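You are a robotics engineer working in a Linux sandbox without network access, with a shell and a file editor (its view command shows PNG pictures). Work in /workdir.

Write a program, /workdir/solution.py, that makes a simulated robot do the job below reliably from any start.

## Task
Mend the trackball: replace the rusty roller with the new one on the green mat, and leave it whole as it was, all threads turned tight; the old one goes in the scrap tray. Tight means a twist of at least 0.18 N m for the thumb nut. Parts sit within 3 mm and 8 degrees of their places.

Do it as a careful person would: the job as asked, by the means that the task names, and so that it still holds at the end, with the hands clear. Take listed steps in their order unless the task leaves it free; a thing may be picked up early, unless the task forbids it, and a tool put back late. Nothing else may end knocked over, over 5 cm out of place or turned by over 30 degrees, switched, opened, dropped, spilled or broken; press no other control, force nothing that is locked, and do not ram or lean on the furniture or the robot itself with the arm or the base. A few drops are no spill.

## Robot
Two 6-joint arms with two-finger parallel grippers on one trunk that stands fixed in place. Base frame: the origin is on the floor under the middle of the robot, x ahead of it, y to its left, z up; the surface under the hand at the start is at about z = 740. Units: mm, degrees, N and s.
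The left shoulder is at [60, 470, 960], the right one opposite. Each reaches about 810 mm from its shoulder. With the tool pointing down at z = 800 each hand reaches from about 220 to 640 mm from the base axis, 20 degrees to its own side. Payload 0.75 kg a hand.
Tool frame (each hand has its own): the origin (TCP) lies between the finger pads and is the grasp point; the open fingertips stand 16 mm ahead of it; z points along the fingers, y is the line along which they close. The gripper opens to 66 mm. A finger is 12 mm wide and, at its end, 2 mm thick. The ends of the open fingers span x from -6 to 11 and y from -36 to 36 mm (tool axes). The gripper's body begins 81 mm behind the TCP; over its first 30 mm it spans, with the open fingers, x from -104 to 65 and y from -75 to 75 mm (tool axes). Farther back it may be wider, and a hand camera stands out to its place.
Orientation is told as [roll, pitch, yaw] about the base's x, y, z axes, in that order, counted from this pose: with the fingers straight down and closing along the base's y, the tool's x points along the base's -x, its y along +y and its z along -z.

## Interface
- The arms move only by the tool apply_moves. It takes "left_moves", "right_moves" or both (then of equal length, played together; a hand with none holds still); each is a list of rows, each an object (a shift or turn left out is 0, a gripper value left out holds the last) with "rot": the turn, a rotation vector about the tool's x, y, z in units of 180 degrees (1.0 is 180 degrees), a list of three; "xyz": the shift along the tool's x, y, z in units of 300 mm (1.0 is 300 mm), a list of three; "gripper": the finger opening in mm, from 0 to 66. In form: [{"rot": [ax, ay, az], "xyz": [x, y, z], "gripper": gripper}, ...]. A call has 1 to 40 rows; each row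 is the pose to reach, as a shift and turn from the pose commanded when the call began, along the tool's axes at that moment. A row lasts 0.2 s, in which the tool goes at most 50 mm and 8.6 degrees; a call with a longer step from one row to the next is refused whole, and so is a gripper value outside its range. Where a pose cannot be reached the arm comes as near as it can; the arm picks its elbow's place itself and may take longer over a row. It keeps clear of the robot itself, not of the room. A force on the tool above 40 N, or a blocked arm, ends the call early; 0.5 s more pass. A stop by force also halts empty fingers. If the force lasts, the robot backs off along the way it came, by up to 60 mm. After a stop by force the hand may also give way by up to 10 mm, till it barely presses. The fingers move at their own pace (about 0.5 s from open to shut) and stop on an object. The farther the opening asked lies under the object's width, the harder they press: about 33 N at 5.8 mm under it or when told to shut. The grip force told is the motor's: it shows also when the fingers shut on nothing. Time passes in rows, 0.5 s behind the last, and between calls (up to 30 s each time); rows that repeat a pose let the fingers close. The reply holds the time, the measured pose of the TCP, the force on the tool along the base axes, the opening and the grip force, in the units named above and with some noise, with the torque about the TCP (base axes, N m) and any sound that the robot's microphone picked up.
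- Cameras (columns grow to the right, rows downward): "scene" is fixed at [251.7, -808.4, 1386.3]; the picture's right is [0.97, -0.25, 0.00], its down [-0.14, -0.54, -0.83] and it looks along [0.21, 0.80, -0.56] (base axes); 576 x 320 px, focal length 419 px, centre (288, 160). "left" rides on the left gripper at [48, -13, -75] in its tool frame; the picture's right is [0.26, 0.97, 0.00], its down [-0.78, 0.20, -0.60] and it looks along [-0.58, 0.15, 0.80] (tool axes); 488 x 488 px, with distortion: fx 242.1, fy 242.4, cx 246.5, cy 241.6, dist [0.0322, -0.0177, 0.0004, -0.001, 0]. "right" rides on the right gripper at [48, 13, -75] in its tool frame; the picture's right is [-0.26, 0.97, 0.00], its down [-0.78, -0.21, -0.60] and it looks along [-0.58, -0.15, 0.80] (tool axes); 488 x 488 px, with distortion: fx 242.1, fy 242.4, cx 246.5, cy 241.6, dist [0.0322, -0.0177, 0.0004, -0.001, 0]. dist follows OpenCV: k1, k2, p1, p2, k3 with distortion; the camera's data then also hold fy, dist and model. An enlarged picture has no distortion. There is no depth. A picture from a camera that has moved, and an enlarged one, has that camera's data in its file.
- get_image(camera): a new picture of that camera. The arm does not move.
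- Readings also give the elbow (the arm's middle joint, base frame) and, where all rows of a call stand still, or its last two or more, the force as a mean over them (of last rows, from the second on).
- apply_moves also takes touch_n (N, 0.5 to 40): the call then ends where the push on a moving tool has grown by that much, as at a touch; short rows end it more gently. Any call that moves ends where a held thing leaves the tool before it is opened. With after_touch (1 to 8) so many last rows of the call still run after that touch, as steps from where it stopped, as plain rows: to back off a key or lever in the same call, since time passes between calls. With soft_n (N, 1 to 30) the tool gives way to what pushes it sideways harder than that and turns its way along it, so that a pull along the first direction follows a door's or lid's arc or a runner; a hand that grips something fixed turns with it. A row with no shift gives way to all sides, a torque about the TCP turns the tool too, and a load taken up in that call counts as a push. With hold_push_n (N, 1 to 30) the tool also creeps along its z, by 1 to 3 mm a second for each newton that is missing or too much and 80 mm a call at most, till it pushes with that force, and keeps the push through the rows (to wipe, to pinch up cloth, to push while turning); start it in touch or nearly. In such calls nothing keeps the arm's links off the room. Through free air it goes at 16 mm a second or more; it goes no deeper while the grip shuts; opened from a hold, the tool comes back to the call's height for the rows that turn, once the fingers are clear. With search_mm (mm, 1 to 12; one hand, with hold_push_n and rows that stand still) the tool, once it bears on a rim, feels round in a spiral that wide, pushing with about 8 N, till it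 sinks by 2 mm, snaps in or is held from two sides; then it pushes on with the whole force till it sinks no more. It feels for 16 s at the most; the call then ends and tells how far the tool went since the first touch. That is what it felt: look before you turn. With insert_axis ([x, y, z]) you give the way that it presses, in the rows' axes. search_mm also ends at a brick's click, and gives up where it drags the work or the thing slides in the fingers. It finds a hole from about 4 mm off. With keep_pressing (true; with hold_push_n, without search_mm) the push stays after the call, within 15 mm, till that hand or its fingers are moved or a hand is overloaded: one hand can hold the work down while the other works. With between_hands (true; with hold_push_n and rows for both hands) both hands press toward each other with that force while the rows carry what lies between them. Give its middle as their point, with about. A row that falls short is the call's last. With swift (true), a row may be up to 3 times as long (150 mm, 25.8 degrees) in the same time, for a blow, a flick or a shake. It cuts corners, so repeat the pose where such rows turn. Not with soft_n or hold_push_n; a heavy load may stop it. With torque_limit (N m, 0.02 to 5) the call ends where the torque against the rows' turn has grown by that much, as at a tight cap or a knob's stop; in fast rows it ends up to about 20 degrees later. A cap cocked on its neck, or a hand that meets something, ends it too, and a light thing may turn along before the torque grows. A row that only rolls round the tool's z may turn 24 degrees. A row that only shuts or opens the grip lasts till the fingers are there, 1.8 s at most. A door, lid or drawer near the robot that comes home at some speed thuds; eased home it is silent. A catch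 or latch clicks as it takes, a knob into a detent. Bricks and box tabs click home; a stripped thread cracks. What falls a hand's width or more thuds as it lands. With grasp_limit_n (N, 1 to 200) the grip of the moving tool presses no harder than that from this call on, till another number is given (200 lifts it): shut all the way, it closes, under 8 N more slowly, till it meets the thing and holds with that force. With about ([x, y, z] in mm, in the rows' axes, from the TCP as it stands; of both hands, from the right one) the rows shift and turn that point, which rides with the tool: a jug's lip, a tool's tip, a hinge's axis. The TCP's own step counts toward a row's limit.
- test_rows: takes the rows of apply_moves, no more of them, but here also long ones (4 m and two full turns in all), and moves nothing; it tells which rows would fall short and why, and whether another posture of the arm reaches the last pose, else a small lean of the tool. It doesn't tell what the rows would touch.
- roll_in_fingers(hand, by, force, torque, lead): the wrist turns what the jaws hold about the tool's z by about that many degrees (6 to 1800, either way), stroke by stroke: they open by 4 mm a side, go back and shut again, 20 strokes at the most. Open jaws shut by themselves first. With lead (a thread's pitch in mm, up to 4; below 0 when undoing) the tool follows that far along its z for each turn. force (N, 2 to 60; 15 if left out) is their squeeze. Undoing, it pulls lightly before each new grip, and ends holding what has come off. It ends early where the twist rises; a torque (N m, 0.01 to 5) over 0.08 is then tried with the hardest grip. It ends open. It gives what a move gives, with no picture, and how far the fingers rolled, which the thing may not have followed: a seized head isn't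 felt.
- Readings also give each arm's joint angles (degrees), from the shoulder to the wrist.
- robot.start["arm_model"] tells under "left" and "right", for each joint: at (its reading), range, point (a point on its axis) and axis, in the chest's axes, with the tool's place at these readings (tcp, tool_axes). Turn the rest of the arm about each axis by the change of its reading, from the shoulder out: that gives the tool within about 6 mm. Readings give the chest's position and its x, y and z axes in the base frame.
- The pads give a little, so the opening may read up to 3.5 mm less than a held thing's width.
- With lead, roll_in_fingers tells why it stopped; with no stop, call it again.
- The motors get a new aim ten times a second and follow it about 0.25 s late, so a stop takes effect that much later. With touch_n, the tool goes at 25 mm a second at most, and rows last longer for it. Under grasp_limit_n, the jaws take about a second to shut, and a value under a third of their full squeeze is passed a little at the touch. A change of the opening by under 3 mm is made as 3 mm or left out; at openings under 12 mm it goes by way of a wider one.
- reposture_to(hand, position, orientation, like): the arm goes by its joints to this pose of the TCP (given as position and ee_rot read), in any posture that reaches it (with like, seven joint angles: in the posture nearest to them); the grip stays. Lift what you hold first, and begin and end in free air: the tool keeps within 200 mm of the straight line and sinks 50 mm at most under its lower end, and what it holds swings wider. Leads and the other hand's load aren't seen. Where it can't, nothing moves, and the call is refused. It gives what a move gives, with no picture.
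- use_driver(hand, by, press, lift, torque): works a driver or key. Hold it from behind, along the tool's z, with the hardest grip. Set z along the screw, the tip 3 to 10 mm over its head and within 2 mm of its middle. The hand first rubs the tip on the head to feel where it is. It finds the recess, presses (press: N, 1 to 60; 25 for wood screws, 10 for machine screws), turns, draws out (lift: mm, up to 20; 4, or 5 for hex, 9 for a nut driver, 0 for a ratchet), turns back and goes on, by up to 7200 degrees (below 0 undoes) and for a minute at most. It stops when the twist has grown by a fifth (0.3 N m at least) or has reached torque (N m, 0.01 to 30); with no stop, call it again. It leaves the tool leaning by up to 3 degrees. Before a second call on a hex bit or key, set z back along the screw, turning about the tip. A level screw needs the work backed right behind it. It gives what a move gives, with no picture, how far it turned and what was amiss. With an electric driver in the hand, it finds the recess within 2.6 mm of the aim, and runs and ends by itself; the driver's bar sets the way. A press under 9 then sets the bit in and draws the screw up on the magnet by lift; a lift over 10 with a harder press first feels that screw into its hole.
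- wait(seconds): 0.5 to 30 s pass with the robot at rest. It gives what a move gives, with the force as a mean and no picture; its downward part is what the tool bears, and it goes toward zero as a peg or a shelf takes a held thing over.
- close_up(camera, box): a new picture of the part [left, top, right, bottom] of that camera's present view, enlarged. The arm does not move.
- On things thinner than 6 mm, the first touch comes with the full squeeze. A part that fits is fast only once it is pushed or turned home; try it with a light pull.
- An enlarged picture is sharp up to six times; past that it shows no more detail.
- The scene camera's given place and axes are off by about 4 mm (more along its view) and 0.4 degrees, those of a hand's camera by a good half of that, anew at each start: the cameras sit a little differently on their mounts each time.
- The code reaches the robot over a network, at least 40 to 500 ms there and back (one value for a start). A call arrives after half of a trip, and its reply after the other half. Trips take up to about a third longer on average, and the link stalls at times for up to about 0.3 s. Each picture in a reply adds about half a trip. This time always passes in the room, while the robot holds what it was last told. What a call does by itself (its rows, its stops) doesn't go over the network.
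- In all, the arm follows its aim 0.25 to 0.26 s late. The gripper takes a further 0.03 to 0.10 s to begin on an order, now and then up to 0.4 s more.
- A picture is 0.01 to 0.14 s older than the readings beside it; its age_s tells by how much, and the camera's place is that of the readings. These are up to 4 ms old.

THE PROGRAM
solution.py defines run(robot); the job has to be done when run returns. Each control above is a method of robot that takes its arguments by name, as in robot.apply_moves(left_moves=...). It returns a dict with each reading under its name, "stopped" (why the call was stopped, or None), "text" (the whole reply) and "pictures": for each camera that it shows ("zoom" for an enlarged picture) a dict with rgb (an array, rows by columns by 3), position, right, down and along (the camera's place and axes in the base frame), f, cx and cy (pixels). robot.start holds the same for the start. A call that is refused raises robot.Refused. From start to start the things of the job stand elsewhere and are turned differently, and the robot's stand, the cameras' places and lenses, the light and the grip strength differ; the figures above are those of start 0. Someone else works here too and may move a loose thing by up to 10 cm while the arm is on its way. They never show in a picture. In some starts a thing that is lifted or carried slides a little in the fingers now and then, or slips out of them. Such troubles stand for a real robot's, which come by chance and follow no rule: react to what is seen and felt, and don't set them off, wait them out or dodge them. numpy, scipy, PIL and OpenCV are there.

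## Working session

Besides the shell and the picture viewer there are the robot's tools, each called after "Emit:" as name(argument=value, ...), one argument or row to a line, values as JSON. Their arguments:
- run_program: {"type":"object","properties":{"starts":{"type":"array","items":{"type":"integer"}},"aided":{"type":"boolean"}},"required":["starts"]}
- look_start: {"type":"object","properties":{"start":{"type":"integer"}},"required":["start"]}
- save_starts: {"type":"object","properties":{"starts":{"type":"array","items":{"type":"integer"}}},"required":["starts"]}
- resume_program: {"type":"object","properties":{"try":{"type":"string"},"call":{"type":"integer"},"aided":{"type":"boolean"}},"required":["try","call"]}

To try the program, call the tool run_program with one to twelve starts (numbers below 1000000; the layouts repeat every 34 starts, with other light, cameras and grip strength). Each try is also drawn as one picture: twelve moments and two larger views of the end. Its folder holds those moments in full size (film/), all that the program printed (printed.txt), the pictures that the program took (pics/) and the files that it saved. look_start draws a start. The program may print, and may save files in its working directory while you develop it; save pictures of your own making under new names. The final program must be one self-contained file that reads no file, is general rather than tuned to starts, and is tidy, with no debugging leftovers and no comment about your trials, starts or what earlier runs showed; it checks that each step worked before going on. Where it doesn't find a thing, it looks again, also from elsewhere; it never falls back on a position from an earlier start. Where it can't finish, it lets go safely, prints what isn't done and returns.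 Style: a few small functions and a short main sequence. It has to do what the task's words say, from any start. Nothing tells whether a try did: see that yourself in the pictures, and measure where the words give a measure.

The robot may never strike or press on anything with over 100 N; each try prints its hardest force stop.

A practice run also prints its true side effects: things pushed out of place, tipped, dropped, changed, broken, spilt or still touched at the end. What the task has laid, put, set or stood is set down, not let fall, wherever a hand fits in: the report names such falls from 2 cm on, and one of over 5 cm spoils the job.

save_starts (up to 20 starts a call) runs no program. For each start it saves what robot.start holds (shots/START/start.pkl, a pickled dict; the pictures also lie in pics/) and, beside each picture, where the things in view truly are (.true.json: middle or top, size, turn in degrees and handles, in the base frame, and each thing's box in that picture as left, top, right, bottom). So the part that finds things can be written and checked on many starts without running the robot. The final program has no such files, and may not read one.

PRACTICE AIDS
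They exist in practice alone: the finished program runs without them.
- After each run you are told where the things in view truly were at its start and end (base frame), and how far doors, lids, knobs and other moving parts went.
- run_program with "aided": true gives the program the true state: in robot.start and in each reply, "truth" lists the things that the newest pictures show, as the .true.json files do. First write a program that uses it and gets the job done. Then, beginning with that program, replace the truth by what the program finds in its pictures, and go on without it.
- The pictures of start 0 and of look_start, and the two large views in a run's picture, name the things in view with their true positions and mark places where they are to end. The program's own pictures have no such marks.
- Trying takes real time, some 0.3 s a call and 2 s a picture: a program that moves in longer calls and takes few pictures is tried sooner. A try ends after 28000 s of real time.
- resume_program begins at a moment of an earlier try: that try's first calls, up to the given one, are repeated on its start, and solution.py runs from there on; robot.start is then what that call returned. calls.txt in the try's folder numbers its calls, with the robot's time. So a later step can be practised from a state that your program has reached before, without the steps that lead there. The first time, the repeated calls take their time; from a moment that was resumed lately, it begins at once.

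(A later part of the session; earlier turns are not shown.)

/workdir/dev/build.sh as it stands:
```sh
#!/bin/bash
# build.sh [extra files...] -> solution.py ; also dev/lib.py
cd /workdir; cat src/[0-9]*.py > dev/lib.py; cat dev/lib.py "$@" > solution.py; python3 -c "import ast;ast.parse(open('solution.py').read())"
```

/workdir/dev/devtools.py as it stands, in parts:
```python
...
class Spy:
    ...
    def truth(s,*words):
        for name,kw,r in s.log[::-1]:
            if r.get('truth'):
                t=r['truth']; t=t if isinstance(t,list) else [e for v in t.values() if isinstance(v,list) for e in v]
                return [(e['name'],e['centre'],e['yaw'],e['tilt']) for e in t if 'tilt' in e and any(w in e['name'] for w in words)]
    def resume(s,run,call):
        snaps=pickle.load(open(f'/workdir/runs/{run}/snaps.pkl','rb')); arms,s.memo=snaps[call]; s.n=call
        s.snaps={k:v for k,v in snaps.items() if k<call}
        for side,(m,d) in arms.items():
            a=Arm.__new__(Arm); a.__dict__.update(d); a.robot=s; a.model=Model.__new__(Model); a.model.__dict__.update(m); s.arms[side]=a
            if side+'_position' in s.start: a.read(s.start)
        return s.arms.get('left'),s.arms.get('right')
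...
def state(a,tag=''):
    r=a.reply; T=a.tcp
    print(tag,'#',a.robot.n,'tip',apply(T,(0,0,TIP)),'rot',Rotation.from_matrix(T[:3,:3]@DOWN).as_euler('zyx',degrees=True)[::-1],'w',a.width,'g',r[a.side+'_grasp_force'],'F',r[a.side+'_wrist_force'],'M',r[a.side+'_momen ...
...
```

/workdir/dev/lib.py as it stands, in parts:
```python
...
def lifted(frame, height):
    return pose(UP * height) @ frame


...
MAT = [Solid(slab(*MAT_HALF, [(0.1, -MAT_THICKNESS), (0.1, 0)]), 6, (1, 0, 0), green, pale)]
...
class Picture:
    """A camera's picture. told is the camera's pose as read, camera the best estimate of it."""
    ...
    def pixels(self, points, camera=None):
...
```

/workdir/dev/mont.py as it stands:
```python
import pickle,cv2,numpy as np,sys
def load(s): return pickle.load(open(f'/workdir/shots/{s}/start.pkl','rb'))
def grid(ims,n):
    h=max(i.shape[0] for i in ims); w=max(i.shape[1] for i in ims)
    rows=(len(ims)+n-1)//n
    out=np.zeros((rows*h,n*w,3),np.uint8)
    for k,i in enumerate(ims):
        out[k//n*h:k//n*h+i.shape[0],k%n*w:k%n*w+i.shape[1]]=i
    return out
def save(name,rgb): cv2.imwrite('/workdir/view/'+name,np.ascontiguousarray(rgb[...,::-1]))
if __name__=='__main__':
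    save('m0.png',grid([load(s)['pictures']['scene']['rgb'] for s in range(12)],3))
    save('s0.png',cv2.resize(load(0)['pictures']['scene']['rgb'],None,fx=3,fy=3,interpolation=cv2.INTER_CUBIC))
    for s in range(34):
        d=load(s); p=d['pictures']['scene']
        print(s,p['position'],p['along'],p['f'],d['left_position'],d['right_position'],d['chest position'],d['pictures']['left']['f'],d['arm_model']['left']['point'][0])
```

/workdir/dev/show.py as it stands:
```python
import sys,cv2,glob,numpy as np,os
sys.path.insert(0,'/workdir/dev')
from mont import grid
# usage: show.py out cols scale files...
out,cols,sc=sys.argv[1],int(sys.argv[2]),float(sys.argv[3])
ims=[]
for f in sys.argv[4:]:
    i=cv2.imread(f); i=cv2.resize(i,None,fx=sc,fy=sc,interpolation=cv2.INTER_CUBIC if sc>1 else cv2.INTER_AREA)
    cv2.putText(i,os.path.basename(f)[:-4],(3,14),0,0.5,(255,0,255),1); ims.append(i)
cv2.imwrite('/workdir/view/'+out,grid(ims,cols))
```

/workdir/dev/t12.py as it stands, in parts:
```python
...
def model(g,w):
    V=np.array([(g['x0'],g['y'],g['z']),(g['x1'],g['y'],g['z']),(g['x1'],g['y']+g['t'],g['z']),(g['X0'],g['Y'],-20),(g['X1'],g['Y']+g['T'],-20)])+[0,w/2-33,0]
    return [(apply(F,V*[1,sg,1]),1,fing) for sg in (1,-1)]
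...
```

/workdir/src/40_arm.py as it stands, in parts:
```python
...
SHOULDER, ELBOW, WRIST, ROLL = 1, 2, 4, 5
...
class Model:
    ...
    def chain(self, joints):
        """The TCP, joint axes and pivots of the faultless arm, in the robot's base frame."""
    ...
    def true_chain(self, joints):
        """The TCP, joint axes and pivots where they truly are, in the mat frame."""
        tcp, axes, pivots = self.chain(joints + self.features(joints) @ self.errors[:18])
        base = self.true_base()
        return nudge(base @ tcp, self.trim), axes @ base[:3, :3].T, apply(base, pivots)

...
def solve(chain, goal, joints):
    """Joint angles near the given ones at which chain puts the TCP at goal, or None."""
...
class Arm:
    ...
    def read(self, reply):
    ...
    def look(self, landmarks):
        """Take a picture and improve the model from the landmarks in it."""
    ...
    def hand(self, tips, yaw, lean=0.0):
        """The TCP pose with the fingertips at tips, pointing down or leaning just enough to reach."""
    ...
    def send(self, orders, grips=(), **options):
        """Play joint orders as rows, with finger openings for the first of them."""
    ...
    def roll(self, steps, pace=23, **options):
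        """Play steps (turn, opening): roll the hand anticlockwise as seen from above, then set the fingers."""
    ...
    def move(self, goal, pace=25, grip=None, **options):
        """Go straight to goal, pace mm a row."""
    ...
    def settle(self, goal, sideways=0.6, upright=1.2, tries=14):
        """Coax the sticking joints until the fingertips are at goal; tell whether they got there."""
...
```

View /workdir/view/a.png

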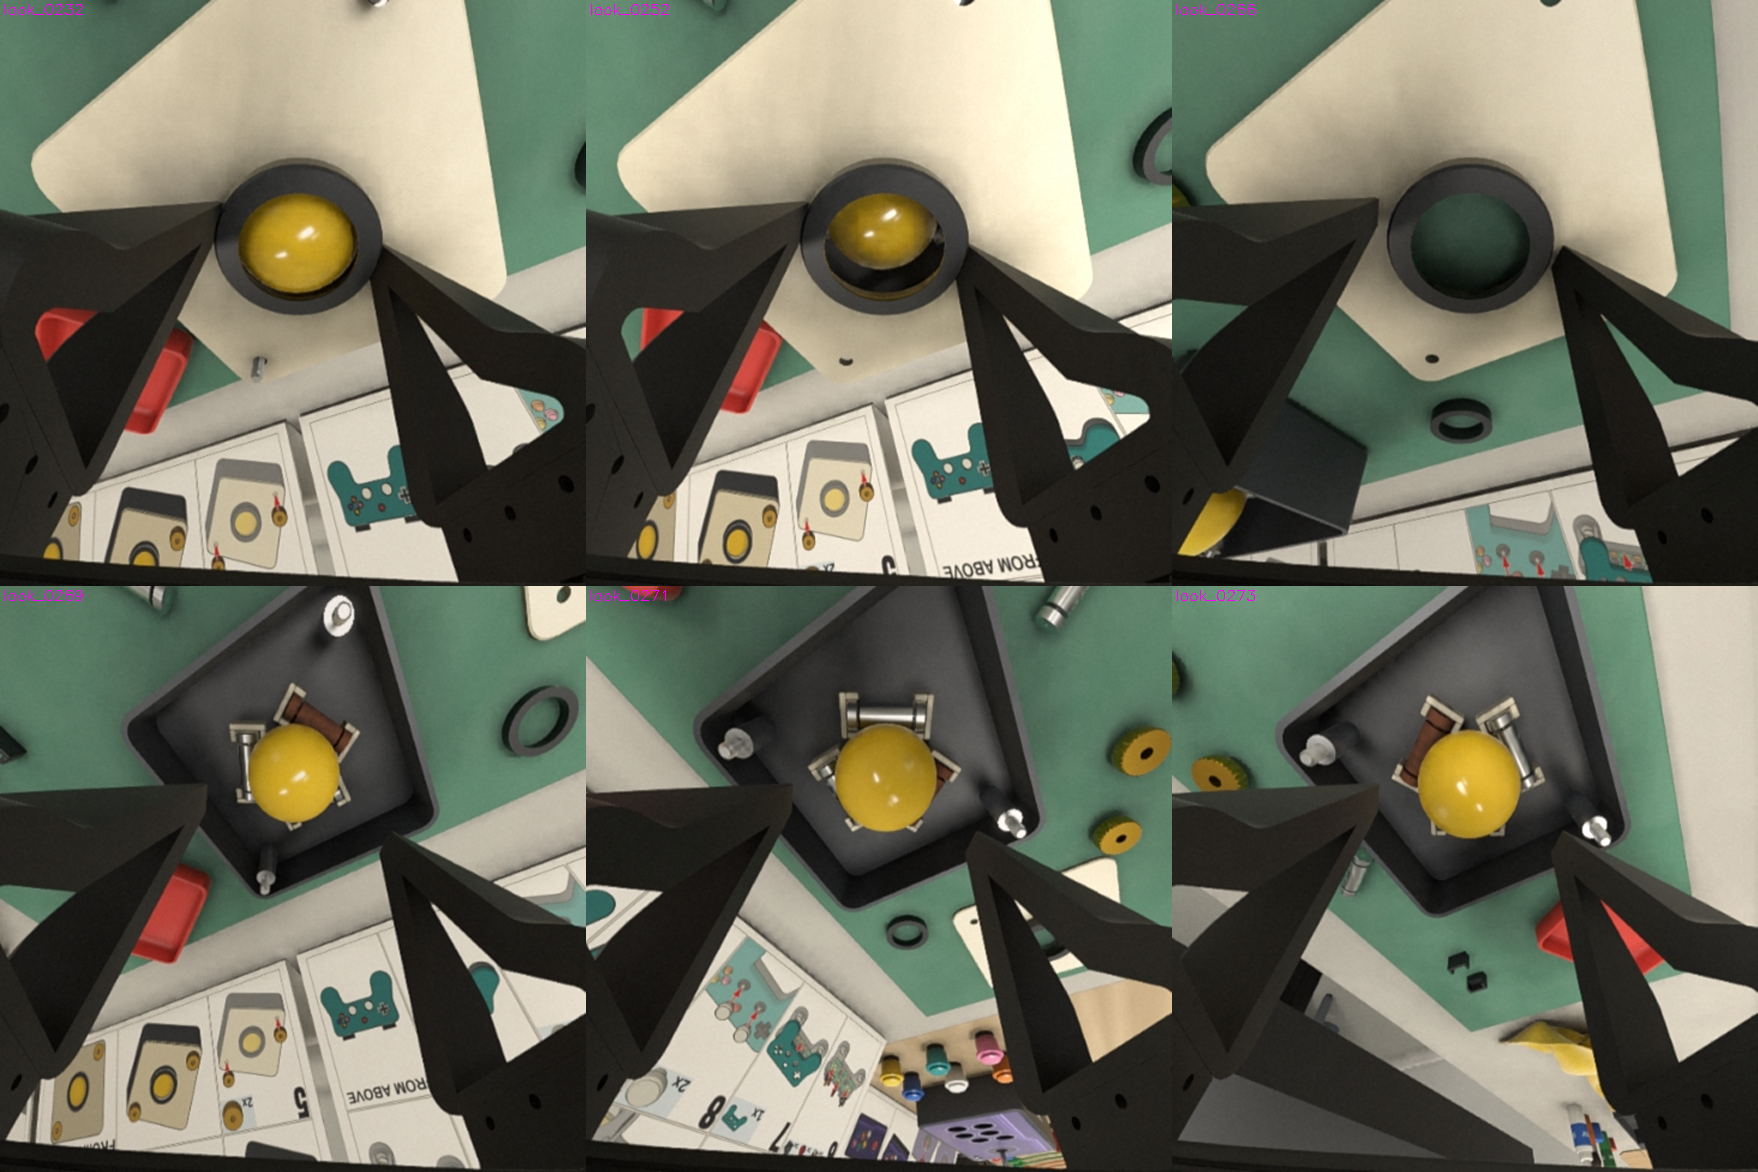

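```bash
cd /workdir; cat > dev/e5.py <<'E'
def zoom(robot,pic,p,half,name):
    u=pic.pixels(np.array(p,float)); u=np.clip(u,half,488-half); z=robot.close_up(camera='left',box=[int(u[0]-half),int(u[1]-half),int(u[0]+half),int(u[1]+half)])['pictures']['zoom']; cv2.imwrite(f'zoom_{robot.n:04d}_{name}.png',z['rgb'][...,::-1])
def experiment(robot):
    L,R=robot.resume('010_start9',272)
    marks=MAT
    G=L.hand((29,-0.2,33),-45); L.move(lifted(G,55)); L.move(lifted(G,20)); L.settle(lifted(G,18)); L.move(G,pace=5); L.settle(G); state(L); L.look(marks)
    L.roll([(0,0)]); state(L); L.look(marks)
    L.move(lifted(G,62),pace=8); state(L); L.look(marks); print(robot.truth('ball'))
    P=L.hand((85.5,140.5,24),-45); L.move(lifted(P,71)); L.look(marks); L.move(lifted(P,12)); L.settle(P); state(L); L.look(marks); print(robot.truth('ball')); L.roll([(0,66)]); L.move(lifted(P,70),pace=8); L.look(marks); print(robot.truth('ball'))
    for p,y in [((30,0,160),0),((30,0,150),-90),((30,0,150),-180),((30,0,80),-180),((30,0,80),-120),((30,0,80),-60),((30,0,80),0),((30,0,80),60),((30,0,150),90),((70,0,100),0)]:
        L.move(L.hand(p,y)); pic=L.look(marks)
        if p[2]<=100: zoom(robot,pic,(30,0,20),90,'in')
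        if y in(0,-60) and p[2]==80: zoom(robot,pic,(-18,48,55),40,'stud')
    print(robot.truth('roller','case'))
    for p,y in [((-55,-100,80),-90),((-55,-150,60),0),((-83,-26,60),-60),((-83,-26,60),30)]:
        L.move(L.hand(p,y)); pic=L.look(marks); zoom(robot,pic,(-55,-150,10) if p[1]<-50 else (-83,-26,6),60,'out')
    L.move(L.hand((-20,0,100),-45))
    print('end',robot.n)
E
dev/build.sh dev/devtools.py dev/e5.py
```

```text
(no output)
```

Emit:
resume_program(
  try="010_start9",
  call=272,
  aided=true,
)

```text
start 9: the program ran to its end; ended at 560 s after 64 calls; force stops 0; side effects: none; picture: runs/011_start9/film.png
truly, at the start (base frame, mm): roller middle [332.0, 104.0, 753.0], turned 31.0 degrees; yellow ball middle [445.0, 130.0, 786.0], turned -90.0 degrees; trackball cover middle [445.0, 130.0, 799.0], turned -90.0 degrees; thumb nut middle [397.0, 178.0, 804.0], turned -90.0 degrees; thumb nut middle [493.0, 82.0, 804.0], turned -90.0 degrees; scrap tray top [485.0, -44.0, 751.0], turned 122.0 degrees; scrap tray middle [485.0, -44.0, 758.0], turned 122.0 degrees; trackball case middle [445.0, 130.0, 777.0], turned -90.0 degrees; green mat middle [415.0, 130.0, 751.0], turned -90.0 degrees; yellow cloth middle [403.0, -297.0, 759.0], its own corners [[445.0, -399.0, 741.0], [428.0, -291.0, 741.0], [294.0, -209.0, 742.0], [481.0, -293.0, 742.0]], 25% lying open; gamepad leaflet middle [719.0, 240.0, 873.0], turned -90.0 degrees; trackball leaflet middle [719.0, -195.0, 873.0], turned -90.0 degrees; pink arcade button middle [505.0, 510.0, 756.0], turned 90.0 degrees
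truly, at the end (base frame, mm): roller middle [332.0, 105.0, 754.0], turned 31.0 degrees; roller middle [430.0, 107.0, 769.0], turned 149.0 degrees; roller middle [470.0, 130.0, 769.0], turned -91.0 degrees; yellow ball middle [500.0, 270.0, 776.0], turned -91.0 degrees; trackball cover middle [395.0, 336.0, 753.0], turned -91.0 degrees; thumb nut middle [330.0, 251.0, 754.0], turned 39.0 degrees; thumb nut middle [314.0, 198.0, 754.0], turned 60.0 degrees; rusty roller middle [431.0, 153.0, 769.0], turned 29.0 degrees; scrap tray top [485.0, -44.0, 751.0], turned 122.0 degrees; trackball case middle [444.0, 130.0, 777.0], turned -91.0 degrees; green mat middle [415.0, 130.0, 751.0], turned -90.0 degrees; scrap tray middle [485.0, -44.0, 758.0], turned 122.0 degrees; yellow cloth middle [403.0, -297.0, 759.0], its own corners [[445.0, -399.0, 741.0], [428.0, -291.0, 741.0], [294.0, -209.0, 742.0], [481.0, -293.0, 742.0]], 25% lying open; gamepad leaflet middle [719.0, 240.0, 873.0], turned -90.0 degrees; pocket spray middle [305.0, -507.0, 783.0], turned -90.0 degrees; trackball leaflet middle [719.0, -195.0, 873.0], turned -90.0 degrees
 # 279 tip [29.2 -0.4 32.9] rot [ -0.2  -0.2 -45. ] w 66.0 g 0.0 F [7.8, -7.5, -1.4] M [-0.04, 0.04, -0.03]  
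 # 281 tip [28.8 -0.5 32.8] rot [ -0.1  -0.1 -45.1] w 49.4 g 32.6 F [8.7, -8.5, 0.8] M [0.29, 0.18, -0.02]  
 # 283 tip [26.2  2.  90.7] rot [  0.6   0.5 -45.1] w 49.4 g 33.1 F [-6.6, 5.4, -5.8] M [-0.24, -0.15, 0.02]  
[('yellow ball', [441.0, 133.0, 844.0], -91.0, 1), ('trackball cover', [395.0, 336.0, 753.0], -91.0, 0), ('trackball case', [444.0, 130.0, 777.0], -91.0, 0), ('trackball leaflet', [719.0, -195.0, 873.0], -90.0, 0)]
 # 291 tip [ 85.7 140.2  24.5] rot [ -0.1  -0.1 -44.9] w 49.4 g 32.8 F [-1.9, -0.5, -1.0] M [0.08, 0.07, 0.0]  
[('yellow ball', [501.0, 271.0, 778.0], -91.0, 0), ('trackball cover', [395.0, 336.0, 753.0], -91.0, 0), ('trackball case', [444.0, 130.0, 777.0], -91.0, 0), ('trackball leaflet', [719.0, -195.0, 873.0], -90.0, 0)]
[('yellow ball', [500.0, 270.0, 776.0], -91.0, 3), ('trackball cover', [395.0, 336.0, 753.0], -91.0, 0), ('trackball case', [444.0, 130.0, 777.0], -91.0, 0), ('trackball leaflet', [719.0, -195.0, 873.0], -90.0, 0)]
[('roller', [332.0, 105.0, 754.0], 31.0, 10), ('roller', [430.0, 107.0, 769.0], 149.0, 11), ('roller', [470.0, 130.0, 769.0], -91.0, 11), ('rusty roller', [431.0, 153.0, 769.0], 29.0, 11), ('trackball case', [444.0, 130.0, 777.0], -91.0, 0)]
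end 336
```

```bash
cd /workdir; ls runs/011_start9/zoom* | wc -l; python3 dev/show.py a.png 4 1 $(ls runs/011_start9/zoom*.png)
```

```text
12
```

View /workdir/view/a.png

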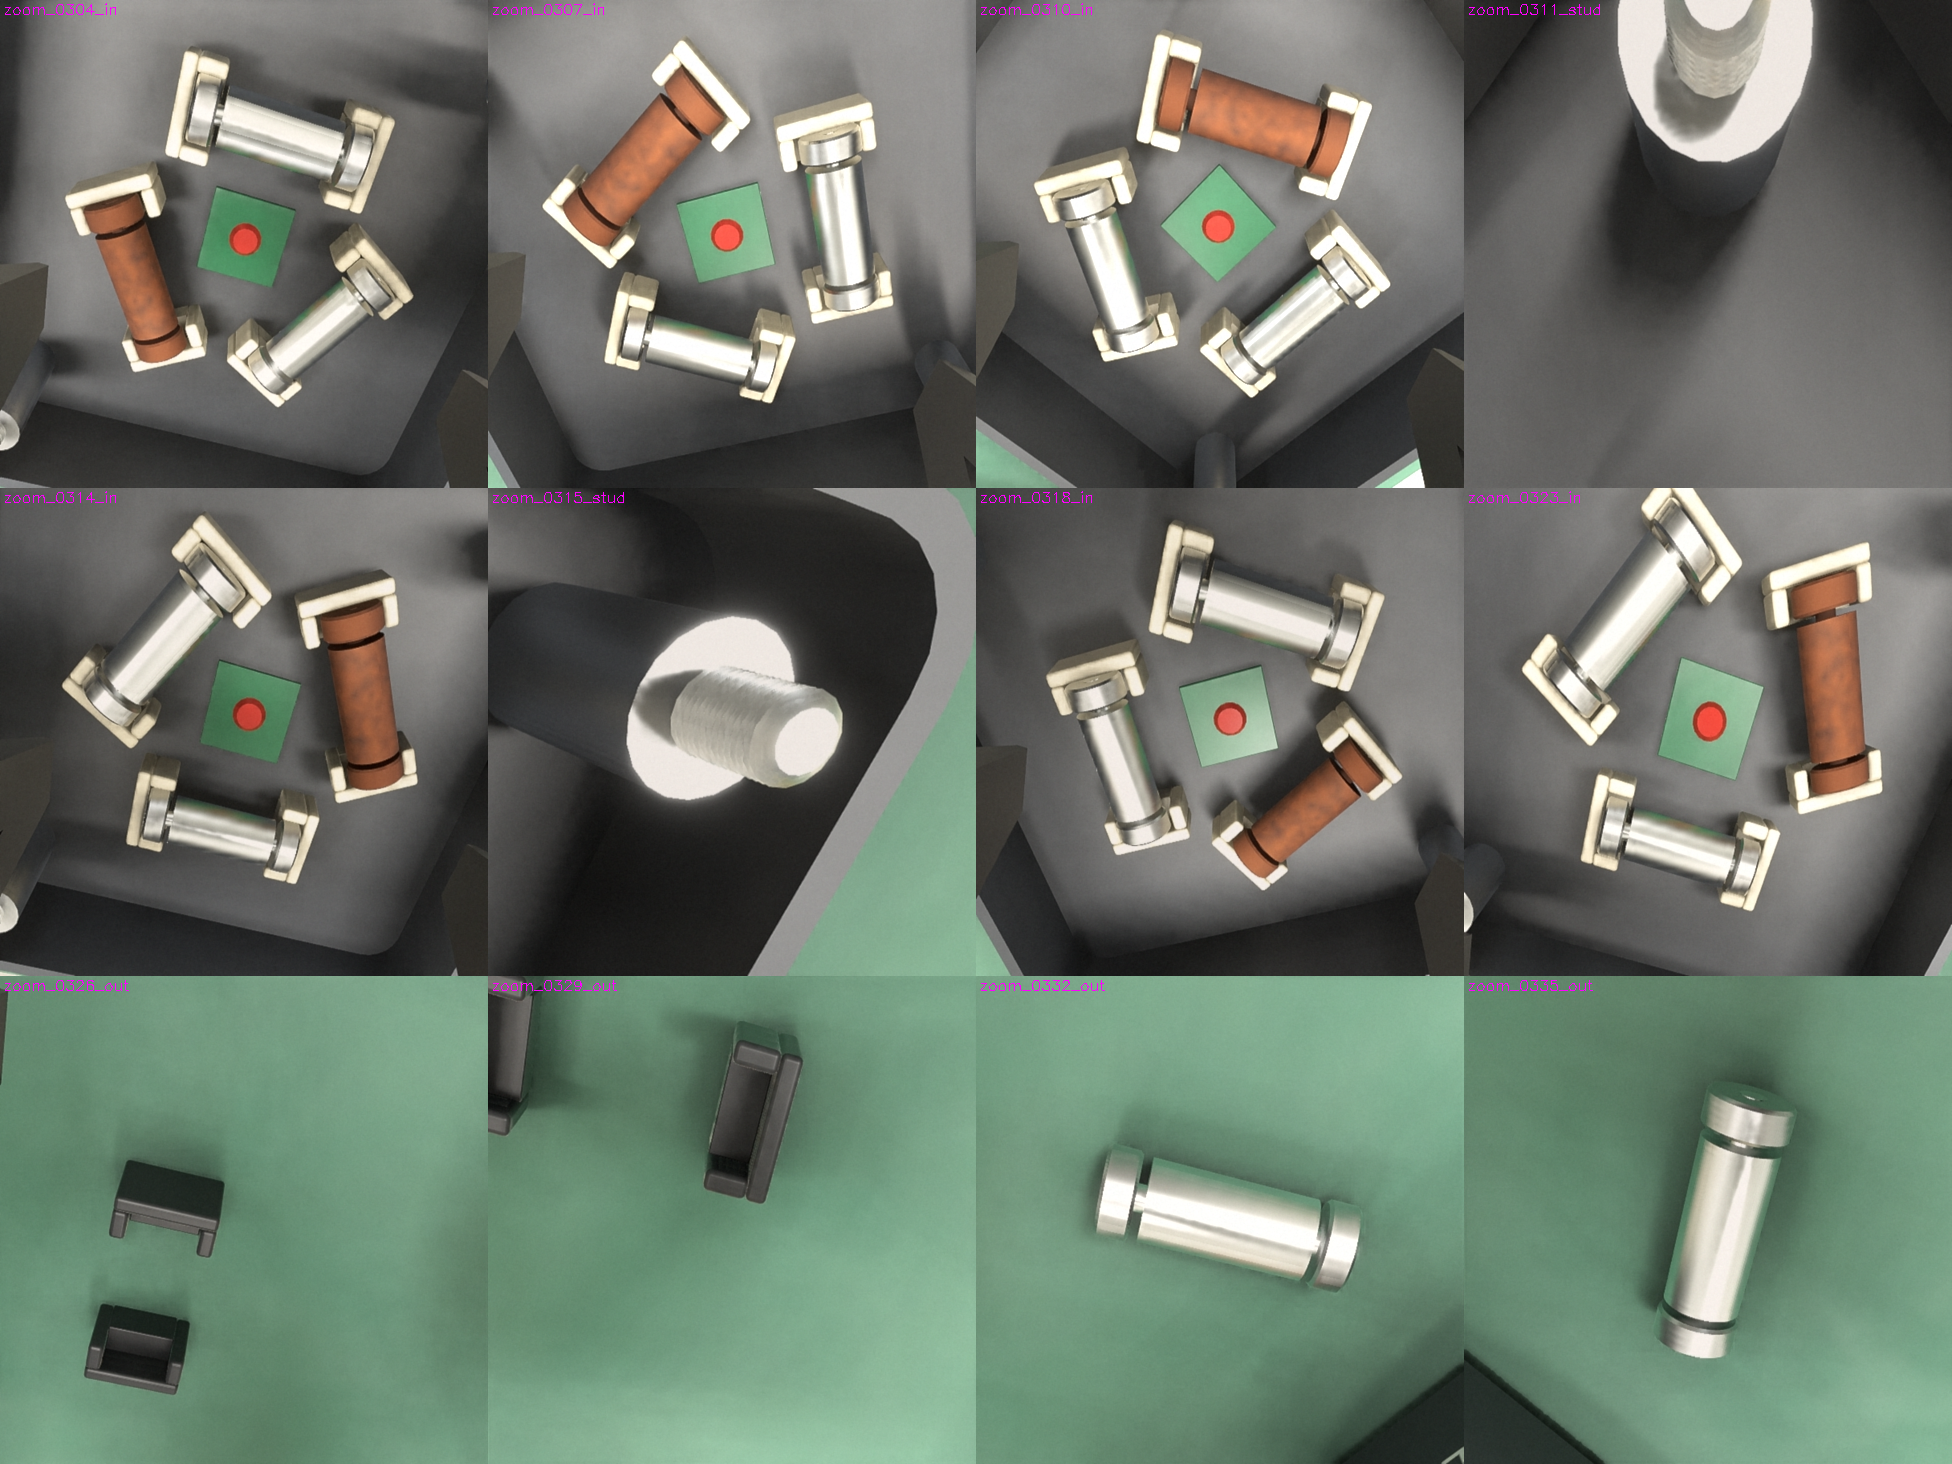

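```bash
cd /workdir; cat > dev/t14.py <<'E'
import json,glob,numpy as np,pickle
def lean(p,z,sh):
    d=np.hypot(p[0]-sh[0],p[1]-sh[1])
    for l in range(0,70):
        a=np.radians(l)
        if np.hypot(d-216*np.sin(a),746.5+z+216*np.cos(a)-960)<=590: return l
    return 99
for s in range(34):
    T={}
    for f in glob.glob(f'shots/{s}/pics/*.true.json'):
        for t in json.load(open(f))['things']:
            if 'centre' in t: T[t['name']]=t
    c=np.array(T['trackball case']['centre'][:2]); m=c-(30,0)
    out=f"{s:2d} case {c} "
    for n,p,z in [('far',c+(48,-48),75),('near',c+(-48,48),75),('ctr',c,95),('slot0',c+(27,0),75)]: out+=f" {n} {lean(p,z,(60,470)):2d}/{lean(p,z,(60,-470)):2d}"
    for n in('roller','scrap tray'):
        if n in T: p=np.array(T[n]['centre'][:2]); out+=f" | {n[-4:]} ({p[0]-m[0]:4.0f},{p[1]-m[1]:4.0f}) y{T[n]['yaw']:4.0f} {lean(p,3,(60,470)):2d}/{lean(p,3,(60,-470)):2d}"
    print(out)
E
python3 dev/t14.py
```

```text
 0 case [445.  80.]  far  9/21 near  0/28 ctr  0/24 slot0  0/28 | ller ( 167,  -5) y 110 18/52 | tray ( -23,-243) y 175 36/ 0
 1 case [395. -20.]  far 21/ 0 near  0/ 0 ctr  4/ 0 slot0  7/ 0 | ller ( -78,-113) y  69 15/ 0 | tray (  49,-180) y -80 54/ 0
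 2 case [395. -20.]  far 21/ 0 near  0/ 0 ctr  4/ 0 slot0  7/ 0 | ller ( -89,-196) y  89 38/ 0 | tray ( 101,-154) y 109 56/ 0
 3 case [495. 130.]  far 10/42 near  0/50 ctr  0/45 slot0  0/51 | ller (-151, -55) y-122  0/ 4 | tray (  70,-165) y  34 29/15
 4 case [445.  30.]  far 18/11 near  0/16 ctr  1/13 slot0  5/17 | ller (-127, -80) y 122  0/ 0 | tray (  44,-179) y 120 44/ 0
 5 case [495. 130.]  far 10/42 near  0/50 ctr  0/45 slot0  0/51 | ller ( -12,-217) y 102 26/ 0 | tray (  88,-151) y 151 30/21
 6 case [445.  80.]  far  9/21 near  0/28 ctr  0/24 slot0  0/28 | ller (-108,-138) y-103  0/ 0 | tray (  44,-182) y -80 30/ 0
 7 case [495.  80.]  far 18/31 near  0/35 ctr  1/33 slot0  6/37 | ller ( -87, -55) y -99  0/ 0 | tray (  -3,-150) y -87 23/ 0
 8 case [495. 180.]  far  2/58 near  0/99 ctr  0/64 slot0  0/99 | ller ( -98,-256) y -85 10/ 0 | tray (-124,  24) y  -9  0/42
 9 case [445. 130.]  far  0/32 near  0/41 ctr  0/36 slot0  0/40 | ller ( -83, -26) y  31  0/13 | tray (  70,-174) y 122 21/ 4
10 case [495.  80.]  far 18/31 near  0/35 ctr  1/33 slot0  6/37 | ller ( -50, 107) y  68  0/48 | tray (-107, -69) y  89  0/ 0
11 case [445. -20.]  far 29/ 2 near  0/ 5 ctr 11/ 3 slot0 15/ 7 | ller (-111, -11) y  32  0/ 0 | tray (  40,-161) y 139 56/ 0
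12 case [445.  30.]  far 18/11 near  0/16 ctr  1/13 slot0  5/17 | ller ( -86, -11) y -62  0/ 0 | tray (  61,-163) y  69 43/ 0
13 case [495. 180.]  far  2/58 near  0/99 ctr  0/64 slot0  0/99 | ller ( -82,  93) y  -2  0/99 | tray (  87,-175) y  70 24/26
14 case [445.  80.]  far  9/21 near  0/28 ctr  0/24 slot0  0/28 | ller ( -43,-261) y 171 39/ 0 | tray ( -13,-156) y -74 15/ 0
15 case [445.  30.]  far 18/11 near  0/16 ctr  1/13 slot0  5/17 | ller (-121, -59) y 109  0/ 0 | tray (  13,-179) y -34 38/ 0
16 case [445. 130.]  far  0/32 near  0/41 ctr  0/36 slot0  0/40 | ller ( -92, -35) y -81  0/ 9 | tray ( -15,-214) y-119 17/ 0
17 case [495. 130.]  far 10/42 near  0/50 ctr  0/45 slot0  0/51 | ller ( -28,-148) y -45  8/ 0 | tray (  79,-168) y  41 32/16
18 case [445. 130.]  far  0/32 near  0/41 ctr  0/36 slot0  0/40 | ller ( -94, -58) y  72  0/ 4 | tray (  36,-180) y -29 17/ 0
19 case [445.  80.]  far  9/21 near  0/28 ctr  0/24 slot0  0/28 | ller ( -24,-202) y-108 25/ 0 | tray (  89,-178) y -97 38/ 0
20 case [445.  80.]  far  9/21 near  0/28 ctr  0/24 slot0  0/28 | ller ( 108,-126) y  48 29/11 | tray (  19,-228) y -86 39/ 0
21 case [445.  80.]  far  9/21 near  0/28 ctr  0/24 slot0  0/28 | ller (-113, -93) y-112  0/ 0 | tray (  22,-217) y 128 36/ 0
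22 case [445.  80.]  far  9/21 near  0/28 ctr  0/24 slot0  0/28 | ller ( -12,-108) y  76  4/ 0 | tray (  16,-213) y -99 34/ 0
23 case [445. 180.]  far  0/45 near  0/60 ctr  0/51 slot0  0/57 | ller (-183,-123) y 119  0/ 0 | tray ( 111,-150) y  90 14/26
24 case [495.  80.]  far 18/31 near  0/35 ctr  1/33 slot0  6/37 | ller (  32, 111) y -32  0/99 | tray (   8,-202) y -17 39/ 0
25 case [495.  80.]  far 18/31 near  0/35 ctr  1/33 slot0  6/37 | ller (-114,  25) y-106  0/15 | tray (  85,-159) y  78 44/10
26 case [495.  80.]  far 18/31 near  0/35 ctr  1/33 slot0  6/37 | ller (-162,-215) y-137 17/ 0 | tray (  13,-202) y-174 40/ 0
27 case [445.  80.]  far  9/21 near  0/28 ctr  0/24 slot0  0/28 | ller (-102, -29) y  27  0/ 0 | tray (  78,-153) y -13 30/ 0
28 case [445.  30.]  far 18/11 near  0/16 ctr  1/13 slot0  5/17 | ller (-118,-250) y -46 41/ 0 | tray (  30,-193) y-134 46/ 0
29 case [445. 180.]  far  0/45 near  0/60 ctr  0/51 slot0  0/57 | ller ( 179, -46) y-126 11/99 | tray (  57,-160) y  41  6/14
30 case [495. 130.]  far 10/42 near  0/50 ctr  0/45 slot0  0/51 | ller ( -21,  96) y-175  0/99 | tray (-139,   6) y -89  0/20
31 case [445.  80.]  far  9/21 near  0/28 ctr  0/24 slot0  0/28 | ller (-120,  35) y  77  0/11 | tray (  15,-181) y-101 25/ 0
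32 case [445.  80.]  far  9/21 near  0/28 ctr  0/24 slot0  0/28 | ller ( -22,-236) y -47 34/ 0 | tray (   5,-160) y 178 19/ 0
33 case [495. 180.]  far  2/58 near  0/99 ctr  0/64 slot0  0/99 | ller (-123, -32) y  46  0/25 | tray (  20,-156) y  69  7/17
```

```bash
cd /workdir; cat > dev/t15.py <<'E'
import pickle,numpy as np,sys
sys.path.insert(0,'dev')
np.set_printoptions(precision=2,suppress=True,linewidth=200,sign=' ',floatmode='fixed')
S=pickle.load(open('runs/011_start9/snaps.pkl','rb'))
prev=None
for n in sorted(S):
    if n<205 or n>282: continue
    d=S[n][0]['left'][1]; o,j=d['order'],d['joints']
    if prev is not None and np.abs(o-prev[0]).max()>0 or prev is None:
        if prev is not None: print(n,'dO',np.clip(o-prev[0],-9,9),'dJ',np.clip(j-prev[1],-9,9),'O-J',o-j)
        prev=o,j
E
python3 dev/t15.py
```

```text
206 dO [-0.00 -0.09  0.15 -0.01  0.10 -0.02] dJ [ 0.00  0.02 -0.03 -0.17  0.03  0.33] O-J [-0.23  0.06  0.08  0.68  0.11 -1.00]
207 dO [ 0.01 -0.08  0.17 -0.02  0.10 -0.13] dJ [-0.13 -0.02  0.02  1.48 -0.00 -2.32] O-J [-0.08  0.00  0.22 -0.82  0.21  1.19]
208 dO [-0.03 -0.07  0.13  0.02  0.11  0.39] dJ [ 0.16  0.00 -0.02 -1.49  0.08  2.00] O-J [-0.27 -0.07  0.38  0.70  0.23 -0.42]
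209 dO [-0.01 -0.03  0.15  0.01  0.08  0.09] dJ [-0.05 -0.01  0.02  0.52 -0.01 -0.58] O-J [-0.23 -0.09  0.51  0.19  0.32  0.25]
210 dO [-0.02 -0.03  0.13 -0.00  0.08  0.12] dJ [-0.04 -0.04  0.05  0.26  0.11 -0.34] O-J [-0.20 -0.08  0.58 -0.07  0.29  0.72]
211 dO [-0.01 -0.02  0.08  0.01  0.02  0.17] dJ [-0.05 -0.01  0.01  0.41  0.00 -0.18] O-J [-0.16 -0.09  0.65 -0.47  0.31  1.07]
212 dO [ 0.00  0.01  0.07 -0.03  0.02  0.02] dJ [ 0.03 -0.03  0.11 -0.52 -0.18  0.48] O-J [-0.19 -0.04  0.61  0.02  0.51  0.61]
215 dO [ 0.33 -9.00 -3.82  4.01  9.00 -4.81] dJ [ 0.32 -9.00 -2.28  3.94  9.00 -3.88] O-J [-0.19 -1.42 -0.93  0.10  0.31 -0.32]
216 dO [-6.31  9.00 -9.00  3.03  9.00 -9.00] dJ [-6.15  9.00 -9.00  3.04  9.00 -9.00] O-J [-0.35 -0.97 -0.55  0.10 -0.05 -0.13]
218 dO [-0.16  1.42  0.70 -0.18 -2.55  0.10] dJ [-0.31  1.82  0.23 -0.04 -2.36  0.00] O-J [-0.20 -1.38 -0.08 -0.04 -0.23 -0.03]
219 dO [-0.01  1.77  0.35  0.05 -0.61 -0.03] dJ [-0.03  1.81  0.14 -0.04 -0.56 -0.11] O-J [-0.18 -1.42  0.13  0.05 -0.27  0.04]
220 dO [ 0.01 -0.97 -0.30  0.09  0.41  0.03] dJ [ 0.01 -0.49  0.01  0.01  0.09  0.30] O-J [-0.18 -1.90 -0.19  0.13  0.05 -0.23]
221 dO [ 0.01 -0.71 -0.15  0.07  0.15 -0.18] dJ [-0.03 -0.96  0.07  0.24 -0.04 -0.11] O-J [-0.15 -1.65 -0.40 -0.04  0.24 -0.31]
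222 dO [-0.00  0.26  0.18 -0.05 -0.25 -0.16] dJ [ 0.01  0.01  0.05 -0.21  0.14 -0.30] O-J [-0.16 -1.40 -0.27  0.13 -0.15 -0.16]
223 dO [ 0.01  0.14  0.12  0.09 -0.32  0.10] dJ [-0.02  0.23 -0.08  0.30  0.02 -0.22] O-J [-0.13 -1.49 -0.07 -0.08 -0.49  0.16]
225 dO [-0.02  1.13  0.53 -0.06 -1.63  0.19] dJ [-0.03  0.64  0.75  0.02 -2.04  0.32] O-J [-0.12 -1.00 -0.28 -0.17 -0.08  0.03]
226 dO [ 0.01  0.80  0.31 -0.07 -0.48 -0.05] dJ [-0.01  0.91 -0.00 -0.32 -0.27  0.01] O-J [-0.10 -1.11  0.03  0.09 -0.29 -0.04]
227 dO [ 0.04 -0.63  0.02  0.13  0.03 -0.02] dJ [-0.02 -0.09  0.17  0.21 -0.26 -0.01] O-J [-0.04 -1.65 -0.12  0.01 -0.00 -0.05]
228 dO [ 0.03 -0.20  0.01  0.03  0.09 -0.06] dJ [ 0.03 -0.06  0.06 -0.06  0.33 -0.02] O-J [-0.04 -1.80 -0.16  0.11 -0.24 -0.08]
229 dO [ 0.02 -0.06 -0.07  0.04 -0.12 -0.02] dJ [ 0.01 -0.03 -0.02 -0.04 -0.28  0.01] O-J [-0.02 -1.83 -0.21  0.19 -0.07 -0.11]
233 dO [ 0.00 -0.13 -0.11 -0.00  0.28 -0.03] dJ [ 0.01 -0.23  0.02  0.10  0.13 -0.02] O-J [-0.03 -1.72 -0.34  0.08  0.08 -0.13]
234 dO [ 0.01 -0.26 -0.03 -0.02  0.14 -0.02] dJ [ 0.02 -0.11 -0.01  0.12  0.10  0.03] O-J [-0.04 -1.87 -0.37 -0.06  0.11 -0.18]
235 dO [-0.01 -0.04 -0.10 -0.11  0.33 -0.05] dJ [-0.01 -0.00 -0.19 -0.01  0.48 -0.00] O-J [-0.05 -1.91 -0.28 -0.16 -0.04 -0.23]
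236 dO [-0.01 -0.16 -0.09 -0.09  0.13 -0.05] dJ [ 0.08 -0.06 -0.26 -0.22  0.14 -0.12] O-J [-0.13 -2.01 -0.11 -0.04 -0.05 -0.16]
237 dO [-0.03  0.02 -0.03 -0.02  0.37  0.11] dJ [-0.00  0.01 -0.01 -0.01  0.30  0.10] O-J [-0.16 -1.99 -0.13 -0.05  0.03 -0.15]
238 dO [-0.03 -0.25 -0.10 -0.02  0.23  0.04] dJ [-0.08 -0.29  0.05  0.08  0.05 -0.15] O-J [-0.11 -1.94 -0.27 -0.15  0.20  0.04]
239 dO [ 0.00 -0.27 -0.03 -0.00  0.06  0.09] dJ [ 0.06 -0.12 -0.07 -0.08  0.25  0.25] O-J [-0.16 -2.09 -0.23 -0.07  0.01 -0.11]
240 dO [-0.01  0.23 -0.09 -0.00  0.18 -0.04] dJ [-0.07 -0.05 -0.02  0.13  0.07 -0.06] O-J [-0.11 -1.82 -0.31 -0.20  0.13 -0.10]
241 dO [ 0.01 -0.22 -0.08 -0.03  0.13 -0.06] dJ [ 0.09 -0.04 -0.06 -0.12  0.23  0.17] O-J [-0.19 -1.99 -0.33 -0.11  0.03 -0.32]
242 dO [-0.03 -0.09 -0.08 -0.03  0.01 -0.11] dJ [-0.01 -0.07  0.00  0.02 -0.22 -0.36] O-J [-0.21 -2.01 -0.41 -0.16  0.25 -0.07]
243 dO [-0.03 -0.08 -0.00 -0.02  0.09  0.14] dJ [-0.01 -0.08  0.02 -0.00  0.19  0.20] O-J [-0.23 -2.01 -0.44 -0.17  0.15 -0.13]
244 dO [-0.02  0.11 -0.13 -0.02  0.23 -0.00] dJ [-0.01 -0.03 -0.04 -0.00  0.12  0.10] O-J [-0.24 -1.87 -0.52 -0.19  0.27 -0.23]
245 dO [-0.01 -0.22 -0.12 -0.01  0.17 -0.08] dJ [ 0.01 -0.05 -0.26 -0.02  0.36 -0.04] O-J [-0.26 -2.04 -0.38 -0.18  0.08 -0.27]
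246 dO [-0.02 -0.07 -0.02 -0.01  0.02 -0.04] dJ [-0.10 -0.27  0.01 -0.09 -0.09 -0.08] O-J [-0.18 -1.84 -0.41 -0.10  0.19 -0.22]
247 dO [ 0.04  0.27  0.10  0.12 -0.05 -0.02] dJ [ 0.01 -0.04  0.03  0.10 -0.09 -0.11] O-J [-0.15 -1.53 -0.35 -0.08  0.23 -0.13]
248 dO [ 0.02 -0.28  0.02  0.06  0.25  0.05] dJ [-0.01  0.01  0.03 -0.01  0.20 -0.00] O-J [-0.11 -1.81 -0.36 -0.01  0.29 -0.08]
249 dO [ 0.03 -0.14 -0.05  0.07  0.15  0.05] dJ [ 0.00 -0.04  0.02 -0.06  0.48  0.01] O-J [-0.08 -1.91 -0.43  0.12 -0.05 -0.04]
250 dO [ 0.04 -0.06 -0.15  0.11 -0.12  0.05] dJ [ 0.01 -0.18 -0.03  0.18 -0.07  0.02] O-J [-0.06 -1.79 -0.55  0.05 -0.10 -0.02]
251 dO [ 0.02  0.22 -0.05 -0.01 -0.15  0.01] dJ [ 0.00  0.01 -0.11  0.00  0.09  0.00] O-J [-0.04 -1.58 -0.50  0.05 -0.34 -0.01]
253 dO [ 0.08 -1.46  0.08 -0.13  1.41  0.07] dJ [ 0.04 -0.79 -0.13 -0.11  1.32  0.09] O-J [-0.01 -2.25 -0.29  0.02 -0.25 -0.03]
254 dO [-9.00 -9.00  9.00 -0.01 -9.00 -9.00] dJ [-9.00 -9.00  9.00  0.22 -9.00 -9.00] O-J [-0.12 -1.82 -0.06 -0.20  0.06  0.06]
255 dO [-0.01  9.00  2.22 -0.02 -9.00  0.02] dJ [ 0.03  8.09  2.01 -0.19 -9.00  0.01] O-J [-0.16 -0.47  0.15 -0.03 -0.37  0.07]
256 dO [-0.08  0.93  0.27 -0.15 -1.43  0.19] dJ [-0.04  1.28  0.40 -0.05 -1.70  0.20] O-J [-0.21 -0.82  0.02 -0.14 -0.09  0.06]
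257 dO [-0.06  1.28 -0.01 -0.11 -0.35  0.04] dJ [-0.06  0.75  0.06  0.00 -0.33 -0.03] O-J [-0.21 -0.30 -0.05 -0.25 -0.10  0.13]
258 dO [-0.03 -0.91 -0.16 -0.06  0.01  0.00] dJ [ 0.02 -0.06  0.02 -0.06  0.02  0.04] O-J [-0.26 -1.15 -0.23 -0.25 -0.11  0.09]
259 dO [-0.03  0.05 -0.17 -0.05 -0.02  0.02] dJ [-0.02  0.00 -0.07 -0.05  0.08 -0.04] O-J [-0.28 -1.10 -0.32 -0.25 -0.20  0.15]
260 dO [-0.02  0.00 -0.13 -0.00 -0.04  0.04] dJ [-0.03  0.00 -0.07 -0.05  0.10  0.05] O-J [-0.27 -1.10 -0.39 -0.20 -0.34  0.14]
261 dO [-0.00 -0.00 -0.11  0.05 -0.07 -0.01] dJ [-0.07  0.02 -0.05 -0.11 -0.19 -0.04] O-J [-0.20 -1.13 -0.45 -0.05 -0.22  0.17]
262 dO [ 0.04  0.02 -0.05  0.17  0.03 -0.02] dJ [ 0.01 -0.00 -0.03 -0.03 -0.01  0.01] O-J [-0.16 -1.10 -0.47  0.15 -0.18  0.14]
263 dO [ 0.04 -0.00 -0.02  0.18  0.04 -0.01] dJ [ 0.00 -0.00 -0.06  0.46  0.01  0.02] O-J [-0.12 -1.11 -0.43 -0.14 -0.15  0.11]
267 dO [ 0.19 -9.00 -4.11  0.05  9.00 -0.30] dJ [ 0.22 -9.00 -3.91 -0.22  9.00 -0.04] O-J [-0.15 -1.53 -0.63  0.13  0.04 -0.15]
268 dO [ 9.00  9.00 -9.00 -0.01  9.00  9.00] dJ [ 9.00  9.00 -9.00  0.18  9.00  9.00] O-J [ 0.05 -0.92 -0.81 -0.06  0.18 -0.09]
270 dO [-0.03  1.37  1.54  0.06 -2.97  9.00] dJ [ 0.03  1.49  0.70  0.02 -2.61  9.00] O-J [-0.01 -1.03  0.02 -0.02 -0.18  0.01]
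272 dO [ 0.04 -0.06  0.04 -0.12  0.03 -9.00] dJ [ 0.01  0.25  0.12 -0.10  0.13 -9.00] O-J [ 0.03 -1.34 -0.06 -0.03 -0.29  0.03]
273 dO [ 0.08 -0.33  0.29  0.04 -0.31  9.00] dJ [ 0.05 -0.04  0.42  0.17 -0.37  9.00] O-J [ 0.06 -1.63 -0.19 -0.16 -0.23  0.25]
274 dO [-0.00  3.34  1.84 -0.00 -4.76  0.00] dJ [ 0.00  2.62  1.81 -0.06 -5.01  0.05] O-J [ 0.05 -0.91 -0.16 -0.10  0.02  0.20]
275 dO [ 0.01 -0.29  0.08 -0.01 -0.34  0.10] dJ [ 0.01  0.02  0.10 -0.11 -0.05  0.08] O-J [ 0.05 -1.22 -0.18  0.00 -0.27  0.23]
276 dO [ 0.02  0.24  0.02  0.04 -0.33  0.07] dJ [ 0.04  0.28  0.03  0.02 -0.51  0.01] O-J [ 0.02 -1.26 -0.19  0.02 -0.10  0.28]
277 dO [-0.03  1.94  0.55 -0.03 -1.87 -0.17] dJ [-0.00  1.83  0.32  0.07 -1.59  0.08] O-J [-0.00 -1.15  0.05 -0.07 -0.38  0.03]
278 dO [-0.01 -0.31 -0.03 -0.04 -0.21  0.01] dJ [ 0.01 -0.00  0.18 -0.10 -0.70 -0.02] O-J [-0.03 -1.46 -0.16 -0.01  0.11  0.06]
279 dO [-0.01 -0.10  0.02  0.00  0.10  0.05] dJ [-0.01 -0.03  0.09  0.02 -0.04  0.04] O-J [-0.03 -1.53 -0.24 -0.03  0.26  0.07]
```

```bash
cd /workdir; cat > dev/e6.py <<'E'
def cj(robot,L):
    p=Picture(robot.get_image(camera='left')['pictures']['left']); m=L.model
    return solve(m.chain,m.told_shift@p.told@inv(m.mount),L.joints)
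def experiment(robot):
    L,R=robot.resume('011_start9',336)
    np.set_printoptions(precision=2,suppress=True,linewidth=200,sign=' ',floatmode='fixed')
    G=L.hand((30,0,90),-45); L.move(G)
    def series(tag,n=10):
        print(tag,'read',L.joints-L.order)
        S=np.array([cj(robot,L)-L.order for i in range(n)])
        for k in range(6): print('   ',k,S[:,k])
    series('after move',16)
    L.read(robot.wait(seconds=5)); series('after wait',8)
    for k,d in [(4,.2),(4,.2),(2,.2),(2,.2),(1,.3),(3,.2)]:
        L.send([L.order+np.eye(6)[k]*d]); series(f'step {k} {d}',8)
    sh=L.model.true_chain(L.joints)[2]; print('wrist',norm(sh[WRIST]-sh[SHOULDER]))
    d=(sh[WRIST]-sh[SHOULDER]); n=norm(d); T=L.model.chain(L.order); w0=norm(T[2][WRIST]-T[2][SHOULDER]); d=(T[2][WRIST]-T[2][SHOULDER])/w0
    for w in (590,595,598,600,602,604,607):
        print(w,robot.test_rows(left_moves=[dict(xyz=(T[0][:3,:3].T@d*(w-w0)/300).tolist())])['text'][:130])
E
dev/build.sh dev/devtools.py dev/e6.py
```

```text
(no output)
```

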